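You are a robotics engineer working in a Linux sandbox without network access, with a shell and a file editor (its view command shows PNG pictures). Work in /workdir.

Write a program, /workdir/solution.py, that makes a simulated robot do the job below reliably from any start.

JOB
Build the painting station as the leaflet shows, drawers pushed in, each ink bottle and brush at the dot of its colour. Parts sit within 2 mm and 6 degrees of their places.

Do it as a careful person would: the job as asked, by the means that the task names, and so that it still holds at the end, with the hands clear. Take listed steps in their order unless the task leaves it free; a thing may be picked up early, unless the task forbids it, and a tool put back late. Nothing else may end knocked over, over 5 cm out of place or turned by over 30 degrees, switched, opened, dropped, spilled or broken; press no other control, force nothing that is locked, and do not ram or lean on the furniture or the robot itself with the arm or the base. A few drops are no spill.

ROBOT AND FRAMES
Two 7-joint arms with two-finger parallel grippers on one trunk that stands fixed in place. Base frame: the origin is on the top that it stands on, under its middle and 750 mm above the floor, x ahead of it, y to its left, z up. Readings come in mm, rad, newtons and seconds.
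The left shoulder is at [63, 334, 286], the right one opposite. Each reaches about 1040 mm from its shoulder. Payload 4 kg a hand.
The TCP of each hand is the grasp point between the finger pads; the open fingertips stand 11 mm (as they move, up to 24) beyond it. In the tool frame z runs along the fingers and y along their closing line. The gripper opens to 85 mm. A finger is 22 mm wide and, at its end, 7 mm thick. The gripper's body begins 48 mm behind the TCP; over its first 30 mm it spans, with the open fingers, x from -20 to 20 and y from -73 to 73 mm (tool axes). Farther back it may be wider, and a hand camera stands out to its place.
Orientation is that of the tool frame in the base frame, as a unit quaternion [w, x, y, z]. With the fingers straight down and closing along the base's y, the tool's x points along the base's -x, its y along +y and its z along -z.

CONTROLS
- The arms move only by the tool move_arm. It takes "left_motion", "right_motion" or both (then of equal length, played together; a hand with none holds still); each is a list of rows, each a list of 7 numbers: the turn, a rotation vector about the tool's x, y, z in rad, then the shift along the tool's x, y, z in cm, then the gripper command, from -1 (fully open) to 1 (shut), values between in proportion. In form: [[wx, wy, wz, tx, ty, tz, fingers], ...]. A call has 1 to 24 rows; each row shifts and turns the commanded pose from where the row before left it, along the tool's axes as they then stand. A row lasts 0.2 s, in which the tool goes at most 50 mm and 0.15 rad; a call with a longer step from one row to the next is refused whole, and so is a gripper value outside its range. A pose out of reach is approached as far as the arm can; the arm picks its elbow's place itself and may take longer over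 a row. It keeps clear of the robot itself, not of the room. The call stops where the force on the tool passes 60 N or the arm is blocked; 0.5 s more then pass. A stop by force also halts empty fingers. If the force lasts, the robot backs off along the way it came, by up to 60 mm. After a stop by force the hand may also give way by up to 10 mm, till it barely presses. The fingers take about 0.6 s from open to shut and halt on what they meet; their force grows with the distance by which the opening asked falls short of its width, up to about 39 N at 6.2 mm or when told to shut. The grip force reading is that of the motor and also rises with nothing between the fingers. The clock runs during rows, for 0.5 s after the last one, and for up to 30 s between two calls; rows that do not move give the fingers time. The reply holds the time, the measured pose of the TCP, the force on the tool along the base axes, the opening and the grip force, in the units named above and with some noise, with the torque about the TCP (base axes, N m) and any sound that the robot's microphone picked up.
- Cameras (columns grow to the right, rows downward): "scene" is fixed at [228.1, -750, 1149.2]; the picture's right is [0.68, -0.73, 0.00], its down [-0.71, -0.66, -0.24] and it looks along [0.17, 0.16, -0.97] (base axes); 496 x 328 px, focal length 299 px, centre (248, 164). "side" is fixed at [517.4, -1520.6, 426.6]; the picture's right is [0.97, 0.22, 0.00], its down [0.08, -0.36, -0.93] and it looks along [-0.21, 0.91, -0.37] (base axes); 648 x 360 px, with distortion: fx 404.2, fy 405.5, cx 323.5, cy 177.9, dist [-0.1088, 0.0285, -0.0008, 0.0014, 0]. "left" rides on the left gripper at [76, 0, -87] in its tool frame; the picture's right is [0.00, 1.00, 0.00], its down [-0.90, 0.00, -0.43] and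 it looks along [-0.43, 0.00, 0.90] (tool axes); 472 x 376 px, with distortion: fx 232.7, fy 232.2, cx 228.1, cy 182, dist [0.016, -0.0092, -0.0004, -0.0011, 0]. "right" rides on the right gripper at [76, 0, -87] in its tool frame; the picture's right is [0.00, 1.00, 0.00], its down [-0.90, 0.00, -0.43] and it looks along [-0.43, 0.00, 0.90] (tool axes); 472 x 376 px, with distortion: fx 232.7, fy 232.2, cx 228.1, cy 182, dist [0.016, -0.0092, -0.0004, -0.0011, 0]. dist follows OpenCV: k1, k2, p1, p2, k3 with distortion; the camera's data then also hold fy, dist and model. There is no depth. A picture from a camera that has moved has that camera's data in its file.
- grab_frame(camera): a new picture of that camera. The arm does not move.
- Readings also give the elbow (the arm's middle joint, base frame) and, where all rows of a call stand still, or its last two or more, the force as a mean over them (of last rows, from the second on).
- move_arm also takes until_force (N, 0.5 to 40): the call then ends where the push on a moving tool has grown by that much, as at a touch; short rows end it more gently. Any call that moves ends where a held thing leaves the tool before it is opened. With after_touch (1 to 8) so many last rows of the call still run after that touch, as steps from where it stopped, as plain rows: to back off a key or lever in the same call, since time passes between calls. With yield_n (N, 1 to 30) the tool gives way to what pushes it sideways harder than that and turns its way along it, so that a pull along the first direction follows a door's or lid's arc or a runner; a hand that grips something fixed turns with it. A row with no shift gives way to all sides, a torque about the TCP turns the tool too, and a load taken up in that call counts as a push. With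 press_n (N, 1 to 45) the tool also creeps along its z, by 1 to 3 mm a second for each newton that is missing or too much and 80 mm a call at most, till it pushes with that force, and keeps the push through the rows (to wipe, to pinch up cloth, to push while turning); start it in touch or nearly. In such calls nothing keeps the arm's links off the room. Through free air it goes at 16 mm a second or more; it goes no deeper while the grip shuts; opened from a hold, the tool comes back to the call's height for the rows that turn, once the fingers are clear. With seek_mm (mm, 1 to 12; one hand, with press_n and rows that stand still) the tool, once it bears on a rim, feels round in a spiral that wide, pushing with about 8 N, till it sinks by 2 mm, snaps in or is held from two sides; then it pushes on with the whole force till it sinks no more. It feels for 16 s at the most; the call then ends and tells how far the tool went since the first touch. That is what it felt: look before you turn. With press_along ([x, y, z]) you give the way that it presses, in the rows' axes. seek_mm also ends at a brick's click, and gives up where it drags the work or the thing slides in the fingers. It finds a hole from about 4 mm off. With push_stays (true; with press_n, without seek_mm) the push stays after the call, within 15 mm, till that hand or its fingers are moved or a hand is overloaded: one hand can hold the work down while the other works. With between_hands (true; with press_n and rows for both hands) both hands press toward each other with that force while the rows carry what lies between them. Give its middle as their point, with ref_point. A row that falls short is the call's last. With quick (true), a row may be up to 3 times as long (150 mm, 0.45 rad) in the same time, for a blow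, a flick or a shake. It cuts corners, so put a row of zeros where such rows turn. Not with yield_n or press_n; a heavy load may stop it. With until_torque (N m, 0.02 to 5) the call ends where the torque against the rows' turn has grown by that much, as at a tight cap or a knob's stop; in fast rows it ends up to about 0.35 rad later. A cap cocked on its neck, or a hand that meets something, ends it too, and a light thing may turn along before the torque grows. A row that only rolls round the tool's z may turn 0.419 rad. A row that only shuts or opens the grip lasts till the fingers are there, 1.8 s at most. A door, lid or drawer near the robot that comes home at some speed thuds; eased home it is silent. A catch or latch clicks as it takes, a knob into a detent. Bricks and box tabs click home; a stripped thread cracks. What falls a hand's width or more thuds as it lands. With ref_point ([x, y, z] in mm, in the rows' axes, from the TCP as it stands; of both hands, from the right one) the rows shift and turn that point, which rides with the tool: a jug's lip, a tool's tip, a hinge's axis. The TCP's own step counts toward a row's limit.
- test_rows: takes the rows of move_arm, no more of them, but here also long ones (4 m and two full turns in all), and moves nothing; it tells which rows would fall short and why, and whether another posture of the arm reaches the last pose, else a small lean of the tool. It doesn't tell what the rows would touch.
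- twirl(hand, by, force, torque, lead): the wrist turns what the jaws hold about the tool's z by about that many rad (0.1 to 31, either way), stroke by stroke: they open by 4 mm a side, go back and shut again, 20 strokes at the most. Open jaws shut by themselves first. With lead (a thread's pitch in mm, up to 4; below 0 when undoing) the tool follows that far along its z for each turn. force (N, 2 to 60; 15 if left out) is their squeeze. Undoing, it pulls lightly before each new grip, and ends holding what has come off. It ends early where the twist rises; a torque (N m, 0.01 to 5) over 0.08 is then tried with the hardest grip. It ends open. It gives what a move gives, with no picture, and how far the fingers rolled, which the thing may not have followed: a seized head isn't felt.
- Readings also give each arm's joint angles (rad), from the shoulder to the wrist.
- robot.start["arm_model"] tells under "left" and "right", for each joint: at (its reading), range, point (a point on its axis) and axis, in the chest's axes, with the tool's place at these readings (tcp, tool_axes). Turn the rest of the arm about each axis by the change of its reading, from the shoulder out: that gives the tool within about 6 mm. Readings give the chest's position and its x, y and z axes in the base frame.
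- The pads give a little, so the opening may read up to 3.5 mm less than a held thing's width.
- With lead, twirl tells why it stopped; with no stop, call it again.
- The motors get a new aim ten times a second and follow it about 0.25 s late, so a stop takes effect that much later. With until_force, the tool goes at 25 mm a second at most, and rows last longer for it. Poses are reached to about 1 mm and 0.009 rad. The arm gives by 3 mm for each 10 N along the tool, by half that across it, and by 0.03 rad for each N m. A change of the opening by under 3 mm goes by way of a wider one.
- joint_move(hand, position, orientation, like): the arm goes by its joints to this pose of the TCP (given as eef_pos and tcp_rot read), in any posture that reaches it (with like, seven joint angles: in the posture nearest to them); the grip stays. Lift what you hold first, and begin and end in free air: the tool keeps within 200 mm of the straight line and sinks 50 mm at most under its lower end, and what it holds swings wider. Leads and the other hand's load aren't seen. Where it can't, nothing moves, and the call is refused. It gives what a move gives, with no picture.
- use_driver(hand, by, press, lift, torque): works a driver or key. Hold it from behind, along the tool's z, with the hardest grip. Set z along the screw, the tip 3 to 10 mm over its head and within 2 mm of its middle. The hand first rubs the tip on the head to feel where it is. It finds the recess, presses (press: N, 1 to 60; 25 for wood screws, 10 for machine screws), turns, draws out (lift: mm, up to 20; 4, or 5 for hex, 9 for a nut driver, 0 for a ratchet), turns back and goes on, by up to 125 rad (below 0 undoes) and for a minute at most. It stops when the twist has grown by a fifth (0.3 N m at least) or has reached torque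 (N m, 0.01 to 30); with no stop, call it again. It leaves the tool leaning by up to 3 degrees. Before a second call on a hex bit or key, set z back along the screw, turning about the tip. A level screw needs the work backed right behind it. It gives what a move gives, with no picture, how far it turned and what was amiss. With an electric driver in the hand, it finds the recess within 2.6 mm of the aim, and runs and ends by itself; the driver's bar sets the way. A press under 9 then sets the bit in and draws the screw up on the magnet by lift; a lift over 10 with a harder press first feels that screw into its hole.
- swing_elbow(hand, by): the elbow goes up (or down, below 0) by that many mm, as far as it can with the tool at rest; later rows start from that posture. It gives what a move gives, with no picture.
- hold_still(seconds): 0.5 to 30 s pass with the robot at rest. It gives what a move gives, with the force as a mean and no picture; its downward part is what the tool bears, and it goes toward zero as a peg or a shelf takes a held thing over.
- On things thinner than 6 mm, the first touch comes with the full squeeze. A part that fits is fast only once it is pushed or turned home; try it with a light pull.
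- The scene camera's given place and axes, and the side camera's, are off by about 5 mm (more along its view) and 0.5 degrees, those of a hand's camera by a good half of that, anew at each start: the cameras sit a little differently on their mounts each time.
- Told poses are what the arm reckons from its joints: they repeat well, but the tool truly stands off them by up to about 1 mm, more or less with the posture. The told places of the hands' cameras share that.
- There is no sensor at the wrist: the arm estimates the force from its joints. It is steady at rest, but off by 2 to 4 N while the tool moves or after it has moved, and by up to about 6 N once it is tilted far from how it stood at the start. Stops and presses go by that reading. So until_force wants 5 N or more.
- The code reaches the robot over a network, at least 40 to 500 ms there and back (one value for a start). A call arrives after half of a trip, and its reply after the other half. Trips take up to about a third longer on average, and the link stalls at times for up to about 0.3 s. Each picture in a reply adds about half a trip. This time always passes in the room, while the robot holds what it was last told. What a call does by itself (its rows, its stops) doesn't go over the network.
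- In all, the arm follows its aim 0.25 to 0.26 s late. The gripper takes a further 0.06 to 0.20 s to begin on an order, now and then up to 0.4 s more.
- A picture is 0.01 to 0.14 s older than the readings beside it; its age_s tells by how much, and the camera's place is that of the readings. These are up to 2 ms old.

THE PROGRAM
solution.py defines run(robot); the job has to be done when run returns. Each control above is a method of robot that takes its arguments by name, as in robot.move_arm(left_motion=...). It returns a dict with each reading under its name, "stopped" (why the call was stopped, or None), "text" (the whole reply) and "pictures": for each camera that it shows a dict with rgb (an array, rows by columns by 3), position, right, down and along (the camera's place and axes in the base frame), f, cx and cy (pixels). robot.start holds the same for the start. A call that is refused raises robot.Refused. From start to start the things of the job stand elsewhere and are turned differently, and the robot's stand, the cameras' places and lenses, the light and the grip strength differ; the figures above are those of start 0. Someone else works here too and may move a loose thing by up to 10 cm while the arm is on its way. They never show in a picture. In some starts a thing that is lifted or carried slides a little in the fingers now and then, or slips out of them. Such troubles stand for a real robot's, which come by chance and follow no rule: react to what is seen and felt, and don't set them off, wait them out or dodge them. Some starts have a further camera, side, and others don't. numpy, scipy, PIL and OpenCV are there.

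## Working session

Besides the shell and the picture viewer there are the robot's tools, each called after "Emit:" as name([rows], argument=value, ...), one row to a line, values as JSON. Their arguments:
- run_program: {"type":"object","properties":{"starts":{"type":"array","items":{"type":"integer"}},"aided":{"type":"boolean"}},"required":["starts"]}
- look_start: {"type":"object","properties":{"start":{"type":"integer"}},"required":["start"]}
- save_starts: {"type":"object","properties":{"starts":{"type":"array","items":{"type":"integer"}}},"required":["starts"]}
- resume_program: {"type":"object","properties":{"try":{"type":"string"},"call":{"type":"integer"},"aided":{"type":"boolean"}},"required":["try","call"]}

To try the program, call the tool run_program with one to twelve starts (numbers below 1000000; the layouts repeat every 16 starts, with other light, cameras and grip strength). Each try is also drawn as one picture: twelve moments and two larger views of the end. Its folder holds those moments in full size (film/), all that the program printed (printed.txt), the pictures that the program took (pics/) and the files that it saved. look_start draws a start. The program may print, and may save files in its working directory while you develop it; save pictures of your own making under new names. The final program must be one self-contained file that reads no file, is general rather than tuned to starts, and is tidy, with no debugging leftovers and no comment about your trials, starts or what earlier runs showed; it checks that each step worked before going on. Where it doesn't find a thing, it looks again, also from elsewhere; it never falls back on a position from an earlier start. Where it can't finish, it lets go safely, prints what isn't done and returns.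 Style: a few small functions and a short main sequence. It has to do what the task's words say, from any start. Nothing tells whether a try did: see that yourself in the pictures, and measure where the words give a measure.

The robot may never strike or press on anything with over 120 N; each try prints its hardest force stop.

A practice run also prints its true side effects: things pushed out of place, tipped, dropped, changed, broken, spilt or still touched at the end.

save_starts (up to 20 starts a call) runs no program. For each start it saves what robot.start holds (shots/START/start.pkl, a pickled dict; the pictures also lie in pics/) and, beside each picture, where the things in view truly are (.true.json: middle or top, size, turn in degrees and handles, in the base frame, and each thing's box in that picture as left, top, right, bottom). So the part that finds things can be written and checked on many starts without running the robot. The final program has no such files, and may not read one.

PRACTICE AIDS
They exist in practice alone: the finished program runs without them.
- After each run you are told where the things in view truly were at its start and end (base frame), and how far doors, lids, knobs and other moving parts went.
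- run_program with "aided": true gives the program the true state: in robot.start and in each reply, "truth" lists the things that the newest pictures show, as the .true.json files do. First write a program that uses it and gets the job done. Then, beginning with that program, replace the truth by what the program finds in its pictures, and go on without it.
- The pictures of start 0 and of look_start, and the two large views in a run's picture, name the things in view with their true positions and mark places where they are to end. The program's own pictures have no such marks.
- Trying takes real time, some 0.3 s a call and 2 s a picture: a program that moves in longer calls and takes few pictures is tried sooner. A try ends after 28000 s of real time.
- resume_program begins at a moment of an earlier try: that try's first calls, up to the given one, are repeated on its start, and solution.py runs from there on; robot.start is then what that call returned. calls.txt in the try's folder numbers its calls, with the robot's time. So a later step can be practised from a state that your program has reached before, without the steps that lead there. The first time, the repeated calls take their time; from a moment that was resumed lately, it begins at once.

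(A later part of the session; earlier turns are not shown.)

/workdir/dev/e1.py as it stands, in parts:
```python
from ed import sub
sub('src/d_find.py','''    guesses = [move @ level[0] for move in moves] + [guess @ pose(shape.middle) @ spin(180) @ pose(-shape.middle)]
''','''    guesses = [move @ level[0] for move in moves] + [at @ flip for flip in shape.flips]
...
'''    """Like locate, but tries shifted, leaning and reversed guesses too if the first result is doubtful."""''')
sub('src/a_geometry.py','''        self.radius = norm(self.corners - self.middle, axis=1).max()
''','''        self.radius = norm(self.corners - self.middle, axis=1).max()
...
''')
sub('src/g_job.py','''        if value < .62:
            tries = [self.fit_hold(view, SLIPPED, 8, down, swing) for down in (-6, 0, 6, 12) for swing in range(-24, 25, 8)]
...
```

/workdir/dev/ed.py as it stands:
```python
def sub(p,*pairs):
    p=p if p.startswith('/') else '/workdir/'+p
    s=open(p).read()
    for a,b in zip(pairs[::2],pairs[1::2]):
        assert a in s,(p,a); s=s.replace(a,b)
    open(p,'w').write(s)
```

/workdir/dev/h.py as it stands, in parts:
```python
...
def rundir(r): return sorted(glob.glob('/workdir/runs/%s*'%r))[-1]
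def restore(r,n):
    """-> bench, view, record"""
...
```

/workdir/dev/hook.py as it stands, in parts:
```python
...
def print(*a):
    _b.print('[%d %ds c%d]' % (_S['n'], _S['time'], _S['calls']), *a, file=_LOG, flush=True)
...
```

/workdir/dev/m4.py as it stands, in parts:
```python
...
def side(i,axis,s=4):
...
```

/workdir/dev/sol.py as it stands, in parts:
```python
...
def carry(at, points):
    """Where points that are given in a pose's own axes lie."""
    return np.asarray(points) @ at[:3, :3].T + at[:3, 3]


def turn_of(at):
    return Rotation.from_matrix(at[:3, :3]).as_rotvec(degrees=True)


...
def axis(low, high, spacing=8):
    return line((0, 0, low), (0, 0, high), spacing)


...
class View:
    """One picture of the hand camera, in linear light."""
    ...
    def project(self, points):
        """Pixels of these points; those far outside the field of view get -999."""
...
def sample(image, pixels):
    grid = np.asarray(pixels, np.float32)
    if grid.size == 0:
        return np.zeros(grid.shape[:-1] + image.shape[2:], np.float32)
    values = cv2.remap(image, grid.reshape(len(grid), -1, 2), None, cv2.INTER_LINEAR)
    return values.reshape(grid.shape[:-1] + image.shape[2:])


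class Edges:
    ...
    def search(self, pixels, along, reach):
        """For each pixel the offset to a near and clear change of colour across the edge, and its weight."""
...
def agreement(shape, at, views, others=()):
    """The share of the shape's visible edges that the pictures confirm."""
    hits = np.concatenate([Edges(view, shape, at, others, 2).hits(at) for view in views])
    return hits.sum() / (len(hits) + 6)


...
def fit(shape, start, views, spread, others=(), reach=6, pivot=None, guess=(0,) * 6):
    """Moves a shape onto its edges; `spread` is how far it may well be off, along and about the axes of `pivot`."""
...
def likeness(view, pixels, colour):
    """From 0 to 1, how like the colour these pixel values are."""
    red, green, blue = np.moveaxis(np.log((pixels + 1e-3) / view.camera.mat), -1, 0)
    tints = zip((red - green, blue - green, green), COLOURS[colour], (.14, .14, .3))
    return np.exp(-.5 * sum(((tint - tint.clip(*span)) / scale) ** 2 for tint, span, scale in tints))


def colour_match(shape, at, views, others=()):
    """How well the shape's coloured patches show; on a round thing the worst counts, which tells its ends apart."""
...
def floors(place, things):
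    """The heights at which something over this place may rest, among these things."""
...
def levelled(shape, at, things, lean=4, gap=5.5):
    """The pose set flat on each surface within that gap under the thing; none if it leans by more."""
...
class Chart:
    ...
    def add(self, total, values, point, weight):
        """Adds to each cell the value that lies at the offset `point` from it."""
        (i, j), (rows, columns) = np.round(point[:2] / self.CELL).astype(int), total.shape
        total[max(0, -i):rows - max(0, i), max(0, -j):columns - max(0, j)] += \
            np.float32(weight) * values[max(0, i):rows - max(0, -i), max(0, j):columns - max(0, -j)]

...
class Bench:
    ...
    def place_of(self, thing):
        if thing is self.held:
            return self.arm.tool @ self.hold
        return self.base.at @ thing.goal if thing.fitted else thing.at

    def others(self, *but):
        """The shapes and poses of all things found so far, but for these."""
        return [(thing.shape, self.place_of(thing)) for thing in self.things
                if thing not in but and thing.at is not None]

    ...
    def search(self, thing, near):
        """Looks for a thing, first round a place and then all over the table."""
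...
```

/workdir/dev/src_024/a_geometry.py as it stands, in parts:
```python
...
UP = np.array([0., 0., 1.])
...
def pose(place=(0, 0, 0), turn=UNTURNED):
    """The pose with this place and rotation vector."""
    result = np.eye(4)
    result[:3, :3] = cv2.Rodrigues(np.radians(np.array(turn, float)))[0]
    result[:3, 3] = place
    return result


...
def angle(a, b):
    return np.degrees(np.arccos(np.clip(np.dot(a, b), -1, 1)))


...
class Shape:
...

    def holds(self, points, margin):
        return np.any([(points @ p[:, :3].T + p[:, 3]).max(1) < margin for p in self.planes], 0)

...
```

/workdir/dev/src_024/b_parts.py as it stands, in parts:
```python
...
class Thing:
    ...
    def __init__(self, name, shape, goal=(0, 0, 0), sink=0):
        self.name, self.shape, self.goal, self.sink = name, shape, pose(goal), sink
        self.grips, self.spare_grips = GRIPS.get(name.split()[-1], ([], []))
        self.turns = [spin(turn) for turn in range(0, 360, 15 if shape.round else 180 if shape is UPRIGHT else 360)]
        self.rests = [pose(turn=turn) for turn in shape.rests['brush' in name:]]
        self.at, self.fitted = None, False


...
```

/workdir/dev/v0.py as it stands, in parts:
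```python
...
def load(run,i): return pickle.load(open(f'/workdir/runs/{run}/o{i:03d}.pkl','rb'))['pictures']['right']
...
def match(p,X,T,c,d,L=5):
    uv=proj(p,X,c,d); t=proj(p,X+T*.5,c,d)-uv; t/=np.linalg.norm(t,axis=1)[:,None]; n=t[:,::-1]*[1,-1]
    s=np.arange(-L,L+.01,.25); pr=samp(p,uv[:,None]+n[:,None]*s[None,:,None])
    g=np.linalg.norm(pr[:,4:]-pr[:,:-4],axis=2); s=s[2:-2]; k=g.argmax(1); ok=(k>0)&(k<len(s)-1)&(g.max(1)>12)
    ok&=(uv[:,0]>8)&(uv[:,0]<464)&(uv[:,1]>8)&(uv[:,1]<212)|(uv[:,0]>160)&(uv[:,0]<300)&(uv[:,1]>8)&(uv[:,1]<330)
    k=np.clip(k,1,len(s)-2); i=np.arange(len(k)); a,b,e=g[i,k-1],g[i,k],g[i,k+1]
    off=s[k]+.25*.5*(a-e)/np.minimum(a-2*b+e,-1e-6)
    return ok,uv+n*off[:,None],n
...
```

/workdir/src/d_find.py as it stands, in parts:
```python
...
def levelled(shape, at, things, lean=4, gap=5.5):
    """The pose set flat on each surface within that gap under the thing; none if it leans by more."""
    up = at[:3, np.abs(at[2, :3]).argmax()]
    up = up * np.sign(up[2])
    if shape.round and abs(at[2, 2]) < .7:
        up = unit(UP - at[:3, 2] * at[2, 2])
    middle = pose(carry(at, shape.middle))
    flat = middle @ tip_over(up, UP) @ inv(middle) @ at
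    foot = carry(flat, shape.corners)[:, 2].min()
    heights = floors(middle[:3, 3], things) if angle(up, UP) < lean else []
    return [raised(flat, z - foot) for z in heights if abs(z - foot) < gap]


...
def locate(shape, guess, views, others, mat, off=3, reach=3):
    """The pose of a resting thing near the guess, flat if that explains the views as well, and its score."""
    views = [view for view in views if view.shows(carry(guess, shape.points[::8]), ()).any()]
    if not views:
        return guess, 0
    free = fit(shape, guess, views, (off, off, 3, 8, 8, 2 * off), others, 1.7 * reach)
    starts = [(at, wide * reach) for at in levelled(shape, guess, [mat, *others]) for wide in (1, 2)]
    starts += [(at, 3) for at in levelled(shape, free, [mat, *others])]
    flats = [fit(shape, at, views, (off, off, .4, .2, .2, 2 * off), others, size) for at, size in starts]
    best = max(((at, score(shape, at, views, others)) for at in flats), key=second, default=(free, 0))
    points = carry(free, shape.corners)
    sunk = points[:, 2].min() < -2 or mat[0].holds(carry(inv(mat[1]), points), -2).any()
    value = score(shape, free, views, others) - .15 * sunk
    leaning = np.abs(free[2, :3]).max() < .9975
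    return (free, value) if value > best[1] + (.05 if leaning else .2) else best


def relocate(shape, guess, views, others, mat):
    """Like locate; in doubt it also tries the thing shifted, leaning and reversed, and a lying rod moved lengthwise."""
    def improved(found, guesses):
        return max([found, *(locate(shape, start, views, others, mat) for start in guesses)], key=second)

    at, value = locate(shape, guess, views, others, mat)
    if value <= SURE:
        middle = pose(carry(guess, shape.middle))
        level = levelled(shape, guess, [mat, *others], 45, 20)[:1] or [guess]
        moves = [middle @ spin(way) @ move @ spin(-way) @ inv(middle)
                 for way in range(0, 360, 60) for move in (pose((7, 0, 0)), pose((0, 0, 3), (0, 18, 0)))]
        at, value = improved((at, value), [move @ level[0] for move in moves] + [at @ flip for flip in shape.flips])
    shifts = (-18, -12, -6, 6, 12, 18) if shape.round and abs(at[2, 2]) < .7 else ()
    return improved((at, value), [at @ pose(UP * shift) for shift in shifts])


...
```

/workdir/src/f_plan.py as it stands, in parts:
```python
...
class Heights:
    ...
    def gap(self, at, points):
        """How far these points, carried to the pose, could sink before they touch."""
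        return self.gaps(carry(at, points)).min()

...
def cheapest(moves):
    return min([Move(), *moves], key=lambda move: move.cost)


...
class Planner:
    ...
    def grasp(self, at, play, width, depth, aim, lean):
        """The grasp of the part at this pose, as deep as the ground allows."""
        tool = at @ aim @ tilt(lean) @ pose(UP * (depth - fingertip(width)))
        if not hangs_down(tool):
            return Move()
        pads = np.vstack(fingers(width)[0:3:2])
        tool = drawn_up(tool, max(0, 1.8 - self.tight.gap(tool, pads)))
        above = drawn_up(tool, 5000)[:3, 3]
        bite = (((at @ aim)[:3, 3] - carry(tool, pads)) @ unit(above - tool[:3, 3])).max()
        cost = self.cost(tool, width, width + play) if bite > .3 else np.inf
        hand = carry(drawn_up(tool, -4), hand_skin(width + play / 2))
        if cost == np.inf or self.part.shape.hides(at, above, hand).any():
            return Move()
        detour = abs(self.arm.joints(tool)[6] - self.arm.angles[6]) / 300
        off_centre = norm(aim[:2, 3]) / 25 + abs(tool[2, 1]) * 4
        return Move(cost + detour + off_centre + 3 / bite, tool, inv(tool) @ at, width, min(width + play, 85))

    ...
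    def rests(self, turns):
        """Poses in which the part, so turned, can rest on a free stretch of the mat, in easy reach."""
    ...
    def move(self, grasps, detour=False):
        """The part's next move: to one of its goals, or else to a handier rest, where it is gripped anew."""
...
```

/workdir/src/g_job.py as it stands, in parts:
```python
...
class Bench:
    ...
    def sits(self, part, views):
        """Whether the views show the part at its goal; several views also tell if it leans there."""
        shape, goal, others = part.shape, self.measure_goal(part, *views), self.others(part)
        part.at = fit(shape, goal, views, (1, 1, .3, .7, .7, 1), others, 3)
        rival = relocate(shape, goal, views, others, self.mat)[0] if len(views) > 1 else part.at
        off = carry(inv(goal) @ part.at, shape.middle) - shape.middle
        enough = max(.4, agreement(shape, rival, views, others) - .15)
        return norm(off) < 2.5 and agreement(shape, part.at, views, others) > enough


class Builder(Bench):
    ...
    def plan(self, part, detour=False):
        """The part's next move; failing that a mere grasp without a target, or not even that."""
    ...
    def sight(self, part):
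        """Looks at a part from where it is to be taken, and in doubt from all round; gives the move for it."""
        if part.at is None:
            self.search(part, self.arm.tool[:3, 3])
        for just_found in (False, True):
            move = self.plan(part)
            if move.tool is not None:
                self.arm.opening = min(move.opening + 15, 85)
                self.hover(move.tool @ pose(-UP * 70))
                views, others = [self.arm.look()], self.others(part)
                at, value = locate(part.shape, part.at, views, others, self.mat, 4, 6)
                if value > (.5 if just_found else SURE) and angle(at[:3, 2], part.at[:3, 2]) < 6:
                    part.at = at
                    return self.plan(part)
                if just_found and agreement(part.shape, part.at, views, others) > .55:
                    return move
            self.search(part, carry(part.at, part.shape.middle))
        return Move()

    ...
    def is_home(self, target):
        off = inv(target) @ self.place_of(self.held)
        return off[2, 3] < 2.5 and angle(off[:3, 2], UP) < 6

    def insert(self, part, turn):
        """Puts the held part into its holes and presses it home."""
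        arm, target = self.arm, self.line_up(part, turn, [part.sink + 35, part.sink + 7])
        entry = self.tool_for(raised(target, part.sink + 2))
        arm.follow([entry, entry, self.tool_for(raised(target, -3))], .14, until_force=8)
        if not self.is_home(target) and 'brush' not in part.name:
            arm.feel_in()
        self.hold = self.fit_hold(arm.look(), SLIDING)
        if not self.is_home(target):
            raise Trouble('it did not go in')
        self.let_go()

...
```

View /workdir/v/a.png

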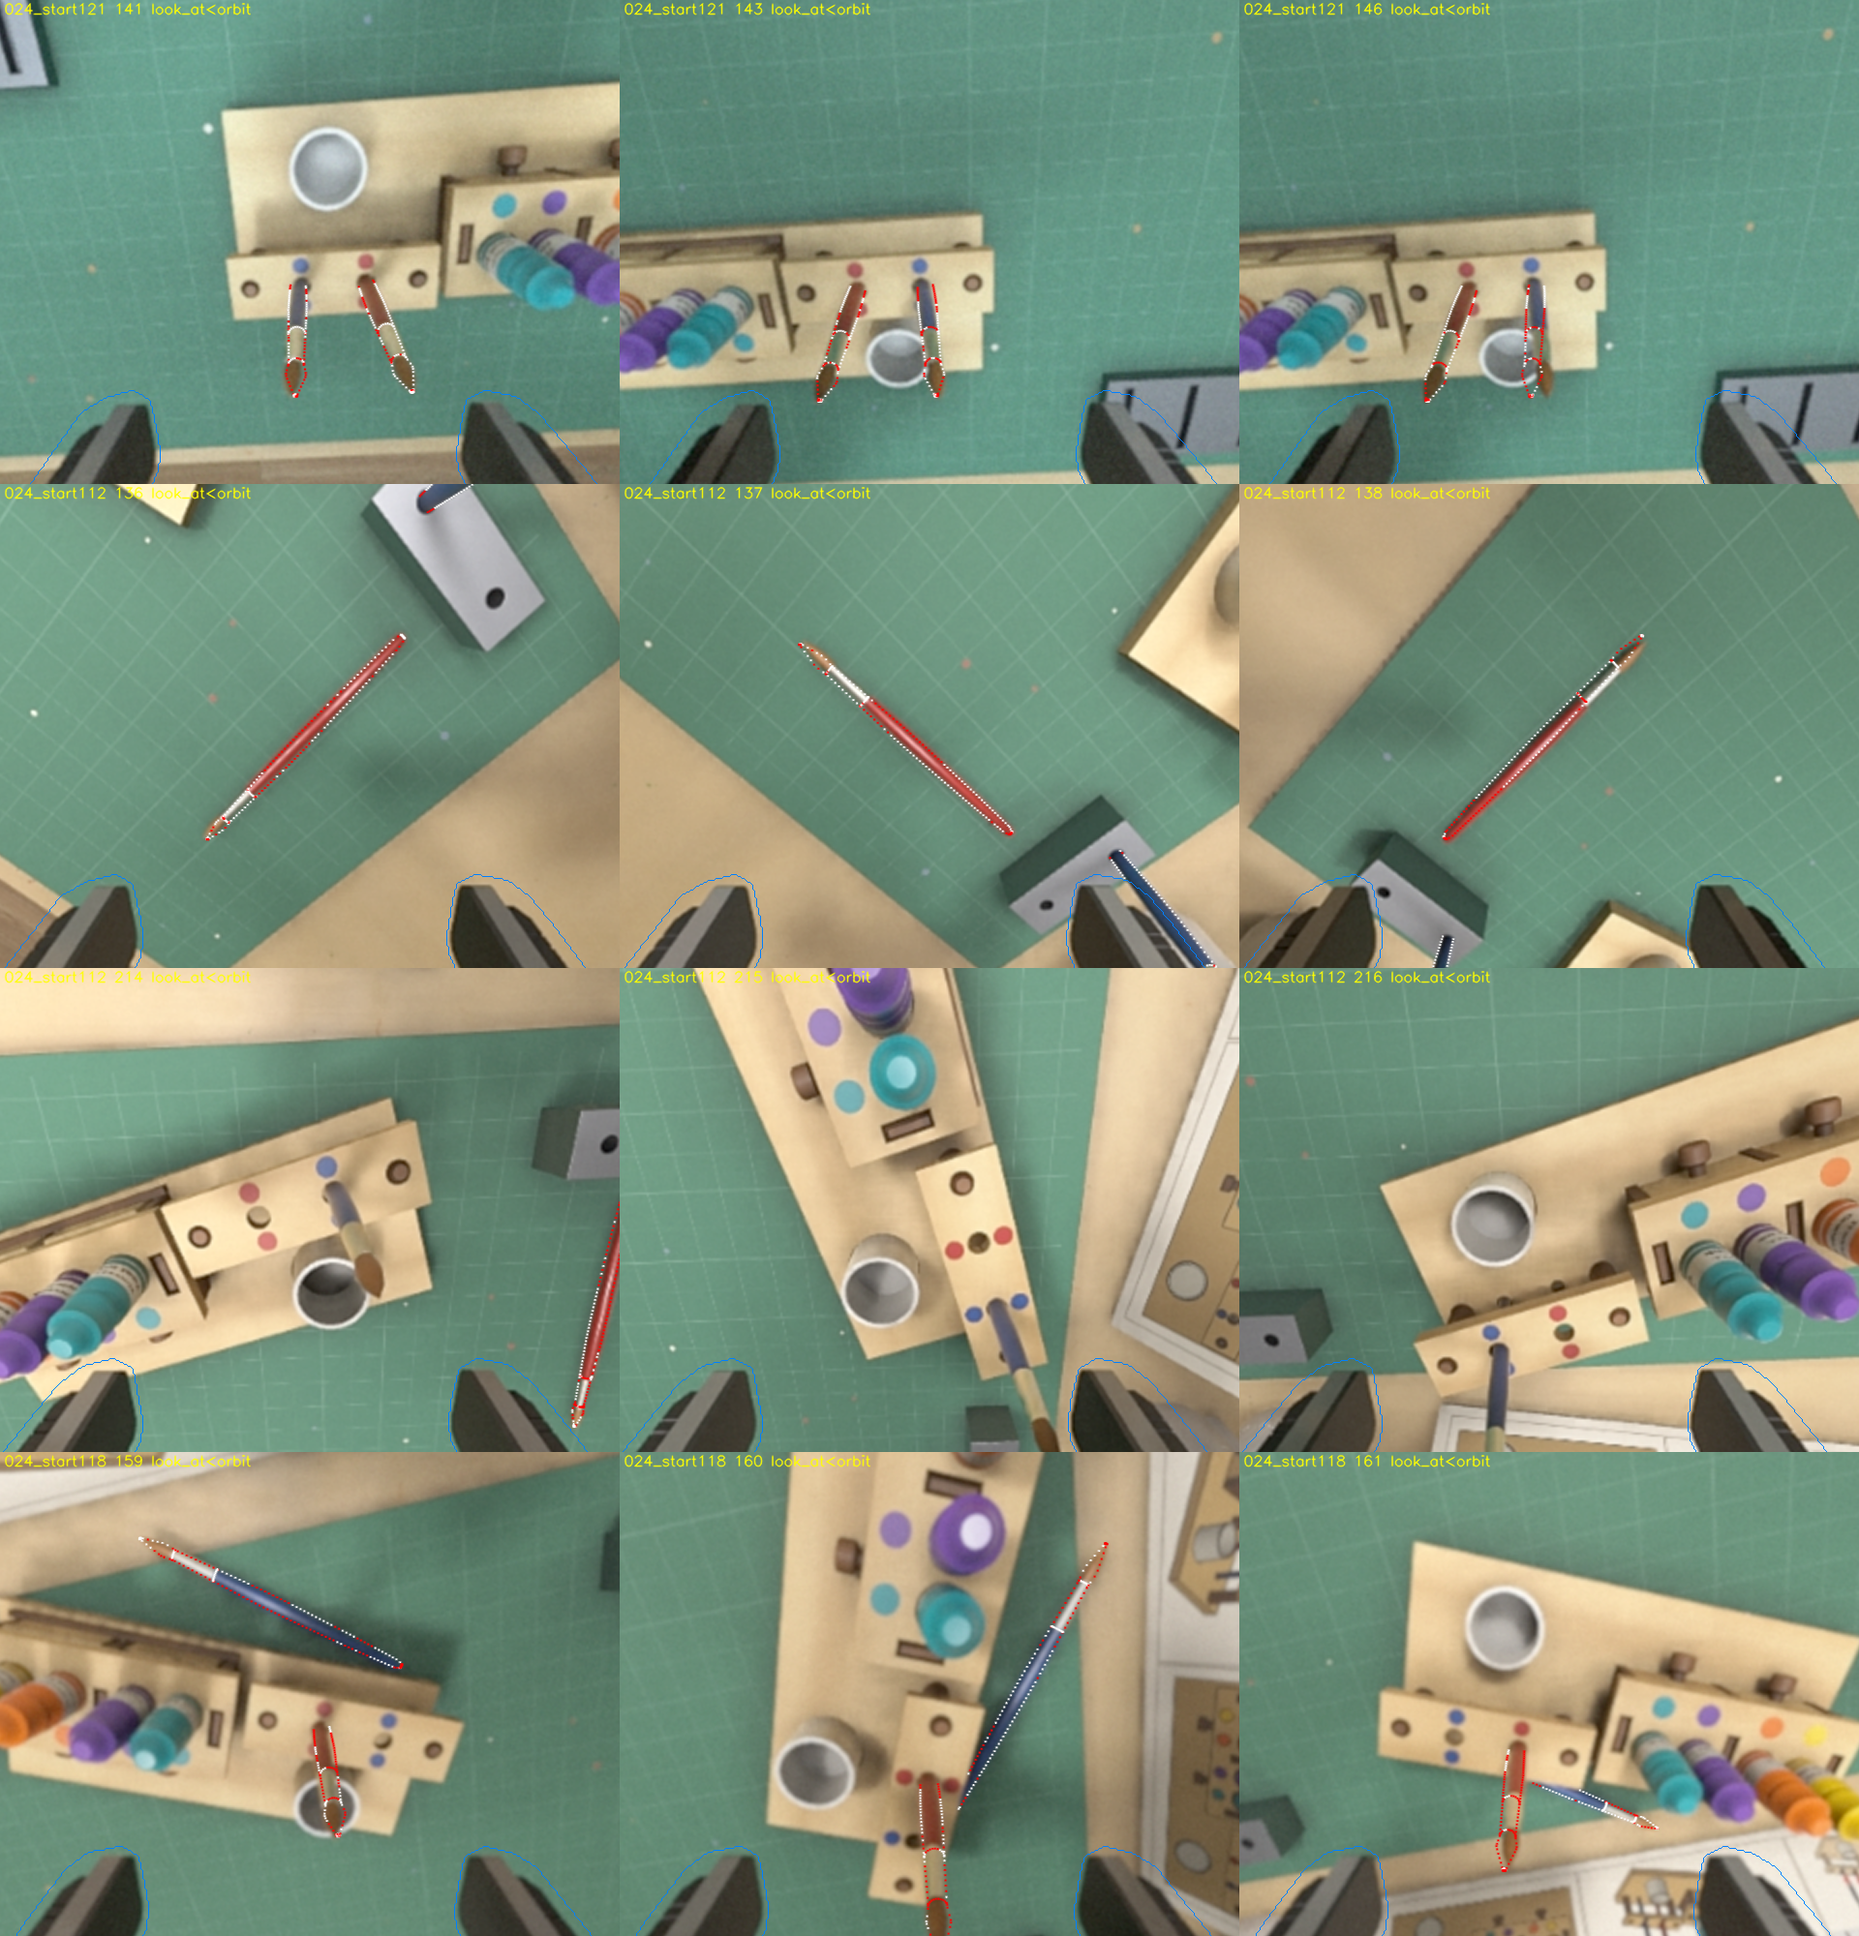

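```bash
cd /workdir/dev; export OMP_NUM_THREADS=1 OPENBLAS_NUM_THREADS=1; python - <<'E'
import re,glob,collections,numpy as np
S=collections.defaultdict(list)
for f in glob.glob('/workdir/runs/02[124]_*/log.txt'):
    cur=None
    for l in open(f):
        m=re.match(r'\[[^]]*\] ([a-z ]+)$',l.strip())
        if m and not m[1].startswith(' '): cur=m[1]
        m=re.search(r'sits \[([^]]*)\] \[([^]]*)\] ([\d.]+) (\w+) ?(.*)',l)
        if m:
            off=np.linalg.norm([float(x) for x in m[1].split()]); S[('multi ' if m[5].strip() else 'single ')+(m[5].strip() or cur).split()[-1],m[4]].append((float(m[3]),off))
for k in sorted(S):
    a=np.array(S[k]); print(k,len(a),'agree',np.sort(a[:,0])[:4],np.median(a[:,0]),np.sort(a[:,0])[-3:],'off',np.sort(a[:,1])[-3:].round(1))
E
python t42.py 024_start112:132:14 trace | tail -12
```

```text
('multi bottle', 'True') 96 agree [0.51 0.81 0.81 0.81] 0.86 [0.91 0.91 0.91] off [2.1 2.2 2.3]
('multi brush', 'False') 32 agree [0.19 0.19 0.2  0.21] 0.305 [0.51 0.51 0.53] off [2.3 2.4 2.8]
('multi brush', 'True') 33 agree [0.71 0.77 0.79 0.8 ] 0.85 [0.89 0.89 0.91] off [1.7 1.8 2.1]
('multi deck', 'True') 24 agree [0.82 0.82 0.82 0.82] 0.86 [0.91 0.91 0.91] off [1.3 1.3 1.5]
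('multi drawer', 'True') 48 agree [0.66 0.67 0.67 0.68] 0.78 [0.85 0.86 0.86] off [1.1 1.3 1.3]
('multi pot', 'True') 24 agree [0.65 0.8  0.8  0.85] 0.895 [0.94 0.94 0.94] off [1.4 1.4 1.5]
('multi rail', 'True') 24 agree [0.83 0.86 0.86 0.87] 0.91 [0.94 0.94 0.95] off [1.3 1.3 1.3]
('single bottle', 'True') 91 agree [0.73 0.75 0.76 0.76] 0.84 [0.88 0.88 0.89] off [2.1 2.1 2.3]
('single brush', 'False') 2 agree [0.85 0.86] 0.855 [0.85 0.86] off [2.5 2.7]
('single brush', 'True') 38 agree [0.51 0.53 0.57 0.7 ] 0.855 [0.89 0.89 0.89] off [1.7 1.8 2.2]
('single deck', 'True') 24 agree [0.81 0.82 0.85 0.86] 0.89 [0.92 0.92 0.92] off [0.8 0.9 0.9]
('single drawer', 'True') 48 agree [0.41 0.56 0.58 0.59] 0.705 [0.81 0.82 0.82] off [1.1 1.1 1.2]
('single inspect', 'False') 4 agree [0.1  0.23 0.37 0.48] 0.3 [0.23 0.37 0.48] off [0.8 2.8 3. ]
('single inspect', 'True') 46 agree [0.46 0.56 0.59 0.7 ] 0.85 [0.9  0.91 0.91] off [1.8 1.9 2.1]
('single post', 'True') 47 agree [0.67 0.68 0.69 0.72] 0.83 [0.87 0.88 0.88] off [0.5 0.5 0.5]
('single pot', 'True') 23 agree [0.78 0.83 0.83 0.84] 0.89 [0.92 0.92 0.93] off [0.7 0.8 0.8]
('single rail', 'True') 23 agree [0.81 0.84 0.86 0.86] 0.89 [0.91 0.92 0.94] off [0.9 0.9 0.9]
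('single upright', 'True') 72 agree [0.72 0.73 0.73 0.74] 0.82 [0.88 0.88 0.89] off [0.5 0.5 0.5]
   loc [ 117. -412.   71.] [-0.9  0.  -0.4] -> [ 120. -411.   68.] [-0.9   0.01 -0.44] 0.07 seen [0.7, 0.0, 0.9, 0.2]
   loc [ 213. -484.   98.] [-0.4  0.  -0.9] -> [ 214. -484.   97.] [-0.41  0.03 -0.91] 0.08 seen [0.2, 0.7, 0.6, 0.1]
   loc [ 108. -307.  115.] [-0.7  0.   0.7] -> [ 107. -306.  113.] [-0.71 -0.01  0.7 ] 0.08 seen [0.4, 0.3, 0.8, 1.0]
   loc [ 102. -304.  105.] [-0.9  0.  -0.4] -> [ 103. -304.  107.] [-0.94  0.03 -0.35] 0.06 seen [0.4, 0.5, 0.9, 1.0]
   loc [ 195. -502.   87.] [0. 0. 1.] -> [ 193. -503.   88.] [-0.13 -0.14  0.98] 0.06 seen [0.2, 0.4, 0.2, 0.0]
   loc [ 114. -310.  106.] [-0.9  0.   0.4] -> [ 115. -310.  109.] [-0.91  0.04  0.41] 0.07 seen [0.5, 0.4, 0.8, 1.0]
   loc [ 120. -313.  132.] [-0.7  0.  -0.7] -> [ 119. -312.  131.] [-0.71 -0.01 -0.7 ] 0.07 seen [0.5, 0.2, 0.8, 1.0]
   loc [ 126. -319.  106.] [-0.9  0.   0.4] -> [ 125. -318.  105.] [-0.92  0.01  0.39] 0.06 seen [0.6, 0.4, 0.8, 1.0]
   loc [ 114. -313.  115.] [-0.7  0.  -0.7] -> [ 109. -312.  115.] [-0.74 -0.04 -0.67] 0.06 seen [0.5, 0.2, 0.7, 1.0]
   loc [  99. -301.  115.] [-0.7  0.  -0.7] -> [  99. -300.  114.] [-0.71 -0.03 -0.7 ] 0.06 seen [0.3, 0.4, 1.0, 1.0]
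   RELOC [ 299. -327.   10.] [-1.  0.  0.] -> [ 299. -327.   10.] [-1.  0.  0.] 0.73 seen [0.8, 1.0, 1.0, 1.0]
024_start112:132:14 red brush [ 299. -327.   10.] [-1.  0.  0.] score 0.73 ('err 3.3', 90) 44s
```

```bash
cd /workdir/dev; export OMP_NUM_THREADS=1 OPENBLAS_NUM_THREADS=1; cat > t54.py <<'E'
from h import *
def orb(r,n):
    b,_,d=restore(r,n); recs=[pickle.load(open(f'{rundir(r)}/v{i:03d}.pkl','rb')) for i in range(n,n+4)]
    return b,[View(b.arm.camera,x['picture'],x['state']['width']) for x in recs],recs
if __name__=='__main__':
    b,views,recs=orb('024_start112',136); p=b.parts[14]; O=b.others(p); print([t for t in recs[0]['truth'] if 'brush' in t['name'] and 'rail' not in t['name']])
    print(p.at,carry(p.at,p.shape.corners)[:,2].min(),floors(carry(p.at,p.shape.middle),[b.mat,*O]))
    for g in levelled(p.shape,p.at,[b.mat,*O]):
        for size in (3,6):
            at=fit(p.shape,g,views,(3,3,.4,.2,.2,6),O,size); print(carry(at,p.shape.middle),at[:3,2],agreement(p.shape,at,views,O),colour_match(p.shape,at,views,O),[round(agreement(p.shape,at,[v],O),2) for v in views])
    at=p.at; print(carry(at,p.shape.middle),at[:3,2],agreement(p.shape,at,views,O),colour_match(p.shape,at,views,O))
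    g=levelled(p.shape,p.at,[b.mat,*O])[0]; at=fit(p.shape,g,views,(3,3,.4,.2,.2,6),O,3)
    px=sample(views[0].image,views[0].project(carry(at,axis(2,162))))
    for v in views:
        px=sample(v.image,v.project(carry(at,axis(2,120)))); print(likeness(v,px,'red'))
    for r,n in (('024_start121',145),('024_start112',214)):
        b,views,recs=orb(r,n); p=b.parts[15]; O=b.others(p); goal=b.base.at@p.goal
        for sp,re_ in (((1,1,.3,.7,.7,1),3),((1,1,.3,3,3,1),8),((1.5,1.5,1,3,3,1),12)):
            at=fit(p.shape,goal,views,sp,O,re_); print(r,(carry(inv(goal)@at,p.shape.middle)-p.shape.middle),turn_of(inv(goal)@at),agreement(p.shape,at,views,O),colour_match(p.shape,at,views,O))
        for v in views:
            px=sample(v.image,v.project(carry(at,axis(60,116)))); l=np.log((px+1e-3)/v.camera.mat); print(np.c_[l[:,0]-l[:,1],l[:,2]-l[:,1],l[:,1]].T.round(1).tolist())
E
python t54.py
```

```text
[{'name': 'red mop brush', 'centre': [299.0, -328.0, 13.0], 'size': [8.0, 8.0, 161.0], 'yaw': 92.0, 'tilt': 90, 'foot_top_z': [9.0, 18.0]}]
[[   0.     -0.05    1.    218.39]
 [   0.      1.      0.05 -330.41]
 [  -1.      0.      0.      9.75]
 [   0.      0.      0.      1.  ]] 5.889117228539167 [np.float64(9.0)]
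[ 298.96 -326.8    10.05] [1.   0.04 0.  ] 0.7309925277058922 0.85215044 [np.float64(0.72), np.float64(0.74), np.float64(0.69), np.float64(0.7)]
[ 298.96 -326.8    10.  ] [1.   0.04 0.  ] 0.7315179039181328 0.84850115 [np.float64(0.72), np.float64(0.74), np.float64(0.69), np.float64(0.7)]
[ 299.31 -326.72    9.97] [1.   0.05 0.  ] 0.7268295508957541 0.8539701
[1.   1.   1.   0.19 0.   0.02 1.   1.   1.   1.   1.   1.   1.   1.   1.  ]
[1.   1.   1.   1.   1.   1.   1.   1.   0.88 0.21 0.04 0.61 1.   1.   1.  ]
[1. 1. 1. 1. 1. 1. 1. 1. 1. 1. 1. 1. 1. 1. 1.]
[1. 1. 1. 1. 1. 1. 1. 1. 1. 1. 1. 1. 1. 1. 1.]
024_start121 [ 1.96 -0.47 -0.11] [ 0.04 -0.5  -0.09] 0.5284018550607351 0.18881682
024_start121 [ 1.8  -0.36  1.22] [0.48 2.07 0.03] 0.7907486212253997 0.20309064
024_start121 [ 1.82 -0.35  1.42] [0.49 2.03 0.04] 0.7907116457636331 0.20130484
[[1.899999976158142, 2.0, 1.899999976158142, 1.7999999523162842, 1.100000023841858, 1.0, 1.100000023841858], [-0.800000011920929, -1.0, -0.8999999761581421, -0.699999988079071, 0.6000000238418579, 0.8999999761581421, 0.30000001192092896], [-2.5999999046325684, -2.5, -2.200000047683716, -1.7999999523162842, -2.5999999046325684, -2.9000000953674316, -2.5999999046325684]]
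[[1.100000023841858, 1.0, 1.0, 0.8999999761581421, 0.8999999761581421, 0.699999988079071, 0.8999999761581421], [0.800000011920929, 0.800000011920929, 0.8999999761581421, 0.8999999761581421, 1.100000023841858, 1.100000023841858, 0.4000000059604645], [-1.399999976158142, -1.2999999523162842, -1.2999999523162842, -1.399999976158142, -1.5, -1.600000023841858, -0.800000011920929]]
[[1.399999976158142, 1.2999999523162842, 1.2000000476837158, 1.2000000476837158, 1.2000000476837158, 1.2000000476837158, 1.2000000476837158], [0.4000000059604645, 0.4000000059604645, 0.5, 0.6000000238418579, 0.6000000238418579, 0.699999988079071, -0.20000000298023224], [-1.2000000476837158, -1.2000000476837158, -1.2000000476837158, -1.2999999523162842, -1.5, -1.5, 0.0]]
[[1.2000000476837158, 1.100000023841858, 1.2000000476837158, 1.100000023841858, 1.2000000476837158, 1.2000000476837158, 1.2999999523162842], [0.5, 0.5, 0.6000000238418579, 0.6000000238418579, 0.699999988079071, 0.699999988079071, -0.0], [-1.2999999523162842, -1.100000023841858, -1.2999999523162842, -1.2000000476837158, -1.2000000476837158, -1.399999976158142, 0.20000000298023224]]
024_start112 [-0.3   0.24  0.42] [0.04 0.03 0.06] 0.47159694009772174 3.722514e-23
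024_start112 [-2.26  0.13  0.55] [-0.12  1.67  0.11] 0.4730019153049946 9.911026e-37
024_start112 [-2.19  0.12  2.84] [-0.62  1.62  0.06] 0.46454835206107703 6.372987e-33
[[1.2999999523162842, 1.2999999523162842, 1.2999999523162842, 1.2000000476837158, 1.2000000476837158, 1.2000000476837158, 1.2000000476837158], [0.20000000298023224, 0.30000001192092896, 0.30000001192092896, 0.4000000059604645, 0.5, 0.4000000059604645, -0.4000000059604645], [-0.5, -0.5, -0.699999988079071, -0.800000011920929, -0.8999999761581421, -1.2000000476837158, 0.10000000149011612]]
[[1.100000023841858, 1.0, 1.0, 0.8999999761581421, 0.8999999761581421, 0.800000011920929, 1.2999999523162842], [0.800000011920929, 0.8999999761581421, 1.100000023841858, 1.2000000476837158, 1.2000000476837158, 1.2000000476837158, -0.4000000059604645], [-1.399999976158142, -1.399999976158142, -1.399999976158142, -1.5, -1.600000023841858, -1.600000023841858, 0.5]]
[[1.0, 0.8999999761581421, 0.8999999761581421, 0.8999999761581421, 0.800000011920929, 0.800000011920929, 0.800000011920929], [1.0, 1.100000023841858, 1.100000023841858, 1.0, 0.8999999761581421, 0.699999988079071, -0.10000000149011612], [-1.7999999523162842, -1.7000000476837158, -1.7999999523162842, -2.0, -2.200000047683716, -2.5999999046325684, -1.5]]
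[[1.2999999523162842, 1.2999999523162842, 1.2000000476837158, 1.2000000476837158, 1.2000000476837158, 1.2000000476837158, 1.100000023841858], [0.5, 0.4000000059604645, 0.4000000059604645, 0.5, 0.4000000059604645, 0.4000000059604645, 0.4000000059604645], [-1.7000000476837158, -1.7999999523162842, -1.899999976158142, -2.0999999046325684, -2.0999999046325684, -2.0, -1.899999976158142]]
```

```bash
cd /workdir; cat > /tmp/e6.py <<'E'
from ed import sub
sub('src/a_geometry.py',
'''    def holds(self, points, margin):
''','''    def rolls(self, at):
        """Whether it is a round thing on its side."""
        return self.round and abs(at[2, 2]) < .7

    def holds(self, points, margin):
''')
sub('src/d_find.py',
"    if shape.round and abs(at[2, 2]) < .7:\n","    if shape.rolls(at):\n",
"if shape.round and abs(at[2, 2]) < .7 else ()","if shape.rolls(at) else ()",
"""    flats = [fit(shape, at, views, (off, off, .4, .2, .2, 2 * off), others, size) for at, size in starts]
""","""    spread = off, off, .02 if shape.rolls(guess) else .4, .2, .2, 2 * off
    flats = [fit(shape, at, views, spread, others, size) for at, size in starts]
""",
"""    leaning = np.abs(free[2, :3]).max() < .9975
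""","""    leaning = not levelled(shape, free, [], gap=np.inf)
""")
sub('src/b_parts.py',
"""        self.rests = [pose(turn=turn) for turn in shape.rests['brush' in name:]]
""","""        self.slender = 'brush' in name
        self.rests = [pose(turn=turn) for turn in shape.rests[self.slender:]]
""")
sub('src/f_plan.py',
"max(0, 1.8 - self.tight.gap(tool, pads))", "max(0, min(1.8, width / 7) - self.tight.gap(tool, pads))")
sub('src/g_job.py',
"""        part.at = fit(shape, goal, views, (1, 1, .3, .7, .7, 1), others, 3)
""","""        lean, reach, limit = (3, 8, 3.3) if part.slender else (.7, 3, 2.7)
        part.at = fit(shape, goal, views, (1, 1, .3, lean, lean, 1), others, reach)
""",
"enough = max(.4, agreement", "enough = max(.5, agreement",
"return norm(off) < 2.5 and", "return norm(off) < limit and",
"if not self.is_home(target) and 'brush' not in part.name:", "if not self.is_home(target) and not part.slender:",
"""                    part.at = at
                    return self.plan(part)
""","""                    part.at = at
                    return cheapest([self.plan(part), move._replace(cost=1000)])
""")
E
PYTHONPATH=dev python /tmp/e6.py; cd dev; export OMP_NUM_THREADS=1 OPENBLAS_NUM_THREADS=1; cat > t55.py <<'E'
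# replay every recorded `sits` of the brushes (single views and orbits)
from h import *
import re
for run in sys.argv[1:]:
    out=[]
    for l in open(rundir(run)+'/log.txt'):
        m=re.match(r'\[(\d+) [^]]*\] ([a-z ]+)$',l.strip())
        if m and not m[2].startswith(' '): cur=m[2]
        m=re.match(r'\[(\d+) .*sits \[([^]]*)\] \[([^]]*)\] ([\d.]+) (\w+) ?(.*)',l)
        if not m: continue
        name=m[6].strip() or cur
        if 'brush' not in name or len(out)>6: continue
        n=int(m[1]); k=4 if m[6].strip() else 1; b,_,d=restore(run,n-1); p=[x for x in b.parts if x.name==name][0]; b.held=None
        recs=[pickle.load(open(f'{rundir(run)}/v{i:03d}.pkl','rb')) for i in range(n-k,n)]
        views=[View(b.arm.camera,x['picture'],x['state']['width']) for x in recs]
        r=b.sits(p,views); off=inv(b.base.at@p.goal)@p.at
        out.append('%s%d %s>%.2f %.1fmm %.1f° %s%s'%(name[0],k,m[4],agreement(p.shape,p.at,views,b.others(p)),norm(carry(off,p.shape.middle)-p.shape.middle),angle(off[:3,2],UP),str(r)[0],'' if str(r)==m[5] else '!!'))
    print(run,*out,sep=' | ',flush=True)
E
python t55.py 024_start112 024_start113 024_start115 024_start118 024_start119 024_start121 024_start124 024_start126 022_start71 022_start72 022_start73 022_start74 022_start75 022_start76 022_start77 022_start79 > /tmp/o1 2>&1 &
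sleep 2; python t42.py 024_start112:132:14 024_start118:115:14 024_start126:150:15 024_start118:155:15 022_start76:208:14 022_start76:254:14 022_start75:182:15 022_start71:224:14; wait; cat /tmp/o1
```

```text
024_start112:132:14 red brush [ 299. -328.   13.] [ 1. -0. -0.] score 0.69 ('err 0.2', 90) 64s
024_start118:115:14 red brush [ 312. -416.   13.] [-1.   -0.   -0.01] score 0.62 ('err 0.9', 90) 49s
024_start126:150:15 blue brush [ 160. -452.    7.] [-0.99  0.1  -0.08] score 0.84 None 10s
024_start118:155:15 blue brush [ 172. -596.   13.] [-1.  0. -0.] score 0.70 None 68s
022_start76:208:14 red brush [ 158. -291.   26.] [-0.94 -0.09 -0.32] score 0.92 ('err 0.7', 109) 36s
022_start76:254:14 red brush [ 419. -398.   13.] [-0.99  0.14 -0.  ] score 0.76 ('err 1.3', 90) 40s
022_start75:182:15 blue brush [ 136. -350.   13.] [-0.93 -0.36 -0.01] score 0.71 None 66s
022_start71:224:14 red brush [ 172. -434.   14.] [-0.84  0.52 -0.12] score 0.73 ('err 1.8', 90) 67s
024_start112 | r4 0.4>0.40 0.4mm 1.0° F | r4 0.21>0.21 1.5mm 1.1° F | b4 0.43>0.88 2.2mm 1.9° T!! | b4 0.51>0.86 2.6mm 2.0° T!!
024_start113 | r1 0.89>0.89 0.5mm 0.5° T | b1 0.87>0.87 1.0mm 0.7° T | r4 0.85>0.85 0.9mm 0.3° T | b4 0.86>0.86 1.2mm 0.1° T
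024_start115 | r1 0.84>0.84 0.9mm 0.1° T | b1 0.88>0.88 0.6mm 1.5° T | r4 0.85>0.84 0.7mm 0.3° T | b4 0.85>0.85 0.2mm 0.4° T
024_start118 | r1 0.85>0.86 0.9mm 5.4° T!! | r4 0.46>0.74 1.8mm 2.4° T!! | r1 0.78>0.79 1.2mm 1.1° T | r4 0.83>0.83 1.1mm 0.3° T | b4 0.19>0.19 0.7mm 0.9° F | b4 0.23>0.23 1.2mm 0.7° F | r4 0.84>0.84 1.3mm 0.2° T
024_start119 | r1 0.87>0.87 0.4mm 1.7° T | b1 0.51>0.49 1.6mm 3.9° F!! | r4 0.8>0.80 1.0mm 0.5° T | b4 0.71>0.79 2.2mm 2.4° T
024_start121 | r1 0.87>0.87 0.7mm 0.5° T | b1 0.86>0.85 2.0mm 1.7° T!! | b4 0.53>0.79 2.4mm 1.8° T!! | r4 0.87>0.87 0.2mm 0.7° T | b4 0.46>0.85 2.3mm 1.8° T!! | b4 0.51>0.78 2.4mm 1.9° T!!
024_start124 | r1 0.85>0.85 1.1mm 0.4° T | b1 0.87>0.88 0.5mm 0.1° T | r4 0.86>0.86 0.3mm 0.1° T | b4 0.86>0.86 0.3mm 0.1° T
024_start126 | r1 0.87>0.88 0.9mm 0.4° T | r4 0.85>0.85 1.0mm 0.2° T | b4 0.27>0.26 1.1mm 1.8° F | b4 0.25>0.31 1.1mm 2.3° F | r4 0.87>0.86 0.8mm 0.2° T | b4 0.24>0.25 0.8mm 0.5° F | b4 0.31>0.33 0.7mm 1.1° F
022_start71 | r1 0.87>0.87 0.4mm 0.4° T | b1 0.88>0.88 0.6mm 0.4° T | r4 0.86>0.86 0.5mm 0.7° T | b4 0.88>0.88 0.6mm 0.5° T
022_start72 | r1 0.86>0.83 1.1mm 3.1° T | b1 0.78>0.78 1.9mm 0.9° T | r4 0.77>0.78 0.7mm 0.3° T | b4 0.81>0.81 0.4mm 0.2° T
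022_start73 | r1 0.7>0.70 0.8mm 0.6° T | b1 0.85>0.84 1.1mm 1.8° T | r4 0.79>0.80 1.4mm 0.9° T | b4 0.8>0.80 1.4mm 0.8° T
022_start74 | r1 0.89>0.89 0.9mm 0.4° T | b1 0.88>0.88 0.6mm 1.0° T | r4 0.87>0.87 1.2mm 0.3° T | b4 0.89>0.89 0.6mm 0.1° T
022_start75 | r1 0.83>0.83 0.3mm 0.4° T | r4 0.81>0.81 0.8mm 0.7° T | b4 0.29>0.30 1.2mm 1.9° F | b4 0.36>0.33 0.5mm 1.9° F | r4 0.82>0.82 1.0mm 0.8° T | b4 0.24>0.29 1.5mm 2.4° F | b4 0.35>0.36 1.2mm 1.2° F
022_start76 | r1 0.89>0.89 0.6mm 1.2° T | r4 0.91>0.91 0.9mm 0.1° T | b4 0.31>0.34 1.1mm 0.6° F | b4 0.33>0.32 0.4mm 0.8° F | r4 0.89>0.89 0.7mm 0.2° T | b4 0.33>0.32 0.8mm 0.2° F | b4 0.3>0.34 1.5mm 1.9° F
022_start77 | r1 0.53>0.51 1.2mm 0.8° T | b1 0.88>0.88 0.6mm 0.2° T | r4 0.86>0.87 1.4mm 0.2° T | b4 0.87>0.87 0.9mm 0.3° T
022_start79 | r1 0.89>0.89 0.8mm 0.4° T | b1 0.84>0.85 0.9mm 0.9° T | r4 0.81>0.81 0.8mm 0.5° T | b4 0.83>0.83 0.7mm 0.5° T
```

```bash
cd /workdir/dev; export OMP_NUM_THREADS=1 OPENBLAS_NUM_THREADS=1; cat > t56.py <<'E'
from h import *
import re
for run in sys.argv[1:]:
    seats=collections.defaultdict(list); done=set()
    for l in open(rundir(run)+'/log.txt'):
        m=re.match(r'\[(\d+) [^]]*\] ([a-z ]+)$',l.strip())
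        if m and not m[2].startswith(' '): cur=m[2]
        m=re.match(r'\[(\d+) .*seat (.*)',l)
        if m and 'brush' in cur: seats[cur].append((int(m[1]),m[2]))
        m=re.match(r'\[(\d+) .*sits \[([^]]*)\] \[([^]]*)\] ([\d.]+) (\w+) ?(.*)',l)
        if not m or 'brush' not in m[6] or cur!='inspect' or m[6].strip() in done or not seats[m[6].strip()]: continue
        name=m[6].strip(); done.add(name)
        n=int(m[1]); b,_,d=restore(run,n-1); p=[x for x in b.parts if x.name==name][0]; b.held=None
        recs=[pickle.load(open(f'{rundir(run)}/v{i:03d}.pkl','rb')) for i in range(n-4,n)]
        views=[View(b.arm.camera,x['picture'],x['state']['width']) for x in recs]
        r=b.sits(p,views); G=b.base.at@p.goal; T=[t for t in recs[0]['truth'] or () if 'mop' in t['name']] if 'red' in name else []
        bb,v,dd=restore(run,seats[name][-1][0]-1); held=bb.place_of(bb.held); G2=bb.base.at@p.goal
        f=lambda at,G:' '.join(str((carry(at,UP*z)-carry(G,UP*z))[:2].round(1)) for z in (0,81))
        print(run[-8:],name[0],'tilt %2.0f'%angle(v.tool[:3,2],-UP),'x',v.tool[:2,0].round(1),'held',f(held,G2),seats[name][-1][1][-5:],'| final',f(p.at,G),'= %.1f'%norm((carry(p.at,UP*81)-carry(G,UP*81))[:2]),'truth',T and (T[0]['centre']-carry(G,UP*81))[:2].round(1),flush=True)
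E
python t56.py 024_start113 024_start115 024_start118 024_start119 024_start121 024_start124 024_start126 022_start71 022_start72 022_start73 022_start74 > /tmp/o1 2>&1 &
sleep 2; python t56.py  022_start75 022_start76 022_start77 022_start79 021_start64 021_start65 021_start66 021_start67 021_start68 021_start69 021_start70 021_start78; wait; cat /tmp/o1
```

```text
_start75 r tilt 30 x [0.8 0.2] held [-0.5  0.1] [-0.5 -0.2]  True | final [0.7 0.9] [ 0.8 -0.1] = 0.8 truth [-0.2  0.3]
_start76 r tilt 60 x [0.2 0.4] held [-1.5 -2. ] [-1.1 -1.3] False | final [-0.7 -0.3] [-0.8 -0.3] = 0.9 truth [ 0.  -0.2]
_start77 r tilt 46 x [-0.3 -0.6] held [ 0.2 -1.7] [ 0.2 -1.2] False | final [ 0.3 -1.1] [ 0.3 -1.3] = 1.4 truth [ 0.2 -1.8]
_start77 b tilt 31 x [0.2 0.8] held [-0.5 -0.7] [-0.7 -0.6] False | final [-0.6 -0.7] [-0.1 -0.8] = 0.8 truth []
_start79 r tilt 30 x [-0.2 -0.8] held [ 0.1 -0.8] [ 0.3 -0.1]  True | final [0.3 1. ] [0.7 0.4] = 0.8 truth [ 0.7 -0. ]
_start79 b tilt 30 x [0.2 0.8] held [ 1.7 -0.7] [ 1.3 -0.6]  True | final [0.1 1.3] [0.4 0.6] = 0.7 truth []
start113 r tilt 60 x [0.3 0.4] held [-0.9 -1.5] [-0.6 -0.9] False | final [ 0.5 -0.1] [ 0.9 -0.3] = 0.9 truth [0.3 0.5]
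start113 b tilt 30 x [0.8 0.2] held [-0.6 -0.3] [-0.5 -0.4]  True | final [ 0.2 -1.2] [ 0.3 -1.2] = 1.2 truth []
start115 r tilt 45 x [-0.5 -0.5] held [-0.3 -0.4] [-0.2 -0.1] False | final [0.8 0.4] [0.7 0.1] = 0.7 truth [ 0.1 -0.1]
start115 b tilt 30 x [0.2 0.8] held [-0.3 -0. ] [-0.4 -0. ]  True | final [-0.2  0.4] [ 0.  -0.2] = 0.2 truth []
start118 r tilt 30 x [-0.8 -0.3] held [-0.2 -1. ] [-0.  -0.7]  True | final [-0.1 -0.7] [ 0.2 -0.8] = 0.8 truth [ 0.6 -0.3]
start119 r tilt 30 x [-0.3 -0.8] held [-0.  0.] [ 0.1 -0.1]  True | final [0.3 0.3] [0.  0.8] = 0.8 truth [0.4 0.3]
start119 b tilt 34 x [-0.3 -0.8] held [-0.1  0.7] [-0.2  0.5]  True | final [-0.6  1.1] [ 0.6 -2. ] = 2.1 truth []
start121 r tilt 45 x [0.7 0.2] held [-0.1 -0.7] [ 0.1 -0.5]  True | final [ 0.9 -0.7] [ 0.2 -0.1] = 0.2 truth [-0.2 -0.3]
start121 b tilt 31 x [-0.2 -0.8] held [-0.3  1. ] [-0.4  0.7] False | final [-0.8  0.5] [-0.9 -2.1] = 2.3 truth []
start124 r tilt 46 x [-0.3 -0.6] held [1.2 1.8] [0.9 1.3] False | final [-0.1  0.1] [0.1 0.1] = 0.1 truth [ 0.  -0.8]
start124 b tilt 30 x [0.6 0.6] held [-0.  -0.2] [ 0.1 -0.2]  True | final [-0.3 -0.1] [-0.2 -0.2] = 0.2 truth []
start126 r tilt 29 x [-0.  -0.9] held [0.  0.7] [0.1 0.4]  True | final [-0.8 -0.2] [-0.7 -0.5] = 0.8 truth [-0.7 -0.6]
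_start71 r tilt 60 x [0.4 0.2] held [-1.4 -0.9] [-0.5 -0.3] False | final [-0.7  0.3] [0.3 0.3] = 0.4 truth [0.6 0.7]
_start71 b tilt 45 x [-0.5 -0.5] held [ 0.7 -0.2] [ 0.7 -0. ]  True | final [ 0.  -0.6] [ 0.5 -0.1] = 0.5 truth []
_start72 r tilt 33 x [-0.2 -0.8] held [-0.2 -0.4] [ 0.3 -0.4] False | final [ 0.2 -1. ] [-0.1 -0.7] = 0.7 truth [-0.4 -0.9]
_start72 b tilt 31 x [ 0.2 -0.8] held [ 0.2 -0.5] [ 0.3 -0.4] False | final [-0.1 -0.1] [ 0.1 -0.1] = 0.1 truth []
_start73 r tilt 60 x [-0.5 -0.1] held [ 1.9 -0.2] [ 1.4 -0.2]  True | final [-0.2 -0.6] [-1.3 -0.2] = 1.3 truth [-1.1 -0.1]
_start73 b tilt 30 x [-0.2 -0.8] held [-0.2 -0.2] [-0.3 -0.2] False | final [0.  0.7] [-1.   0.9] = 1.4 truth []
_start74 r tilt 30 x [-0.6 -0.6] held [ 1.2 -0.1] [ 0.5 -0.1] False | final [ 1.3 -0.9] [ 0.9 -0.7] = 1.2 truth [-0. -1.]
_start74 b tilt 30 x [-0.2 -0.8] held [ 1.2 -0.4] [ 0.8 -0.5] False | final [ 0.6 -0.3] [ 0.5 -0.2] = 0.5 truth []
```

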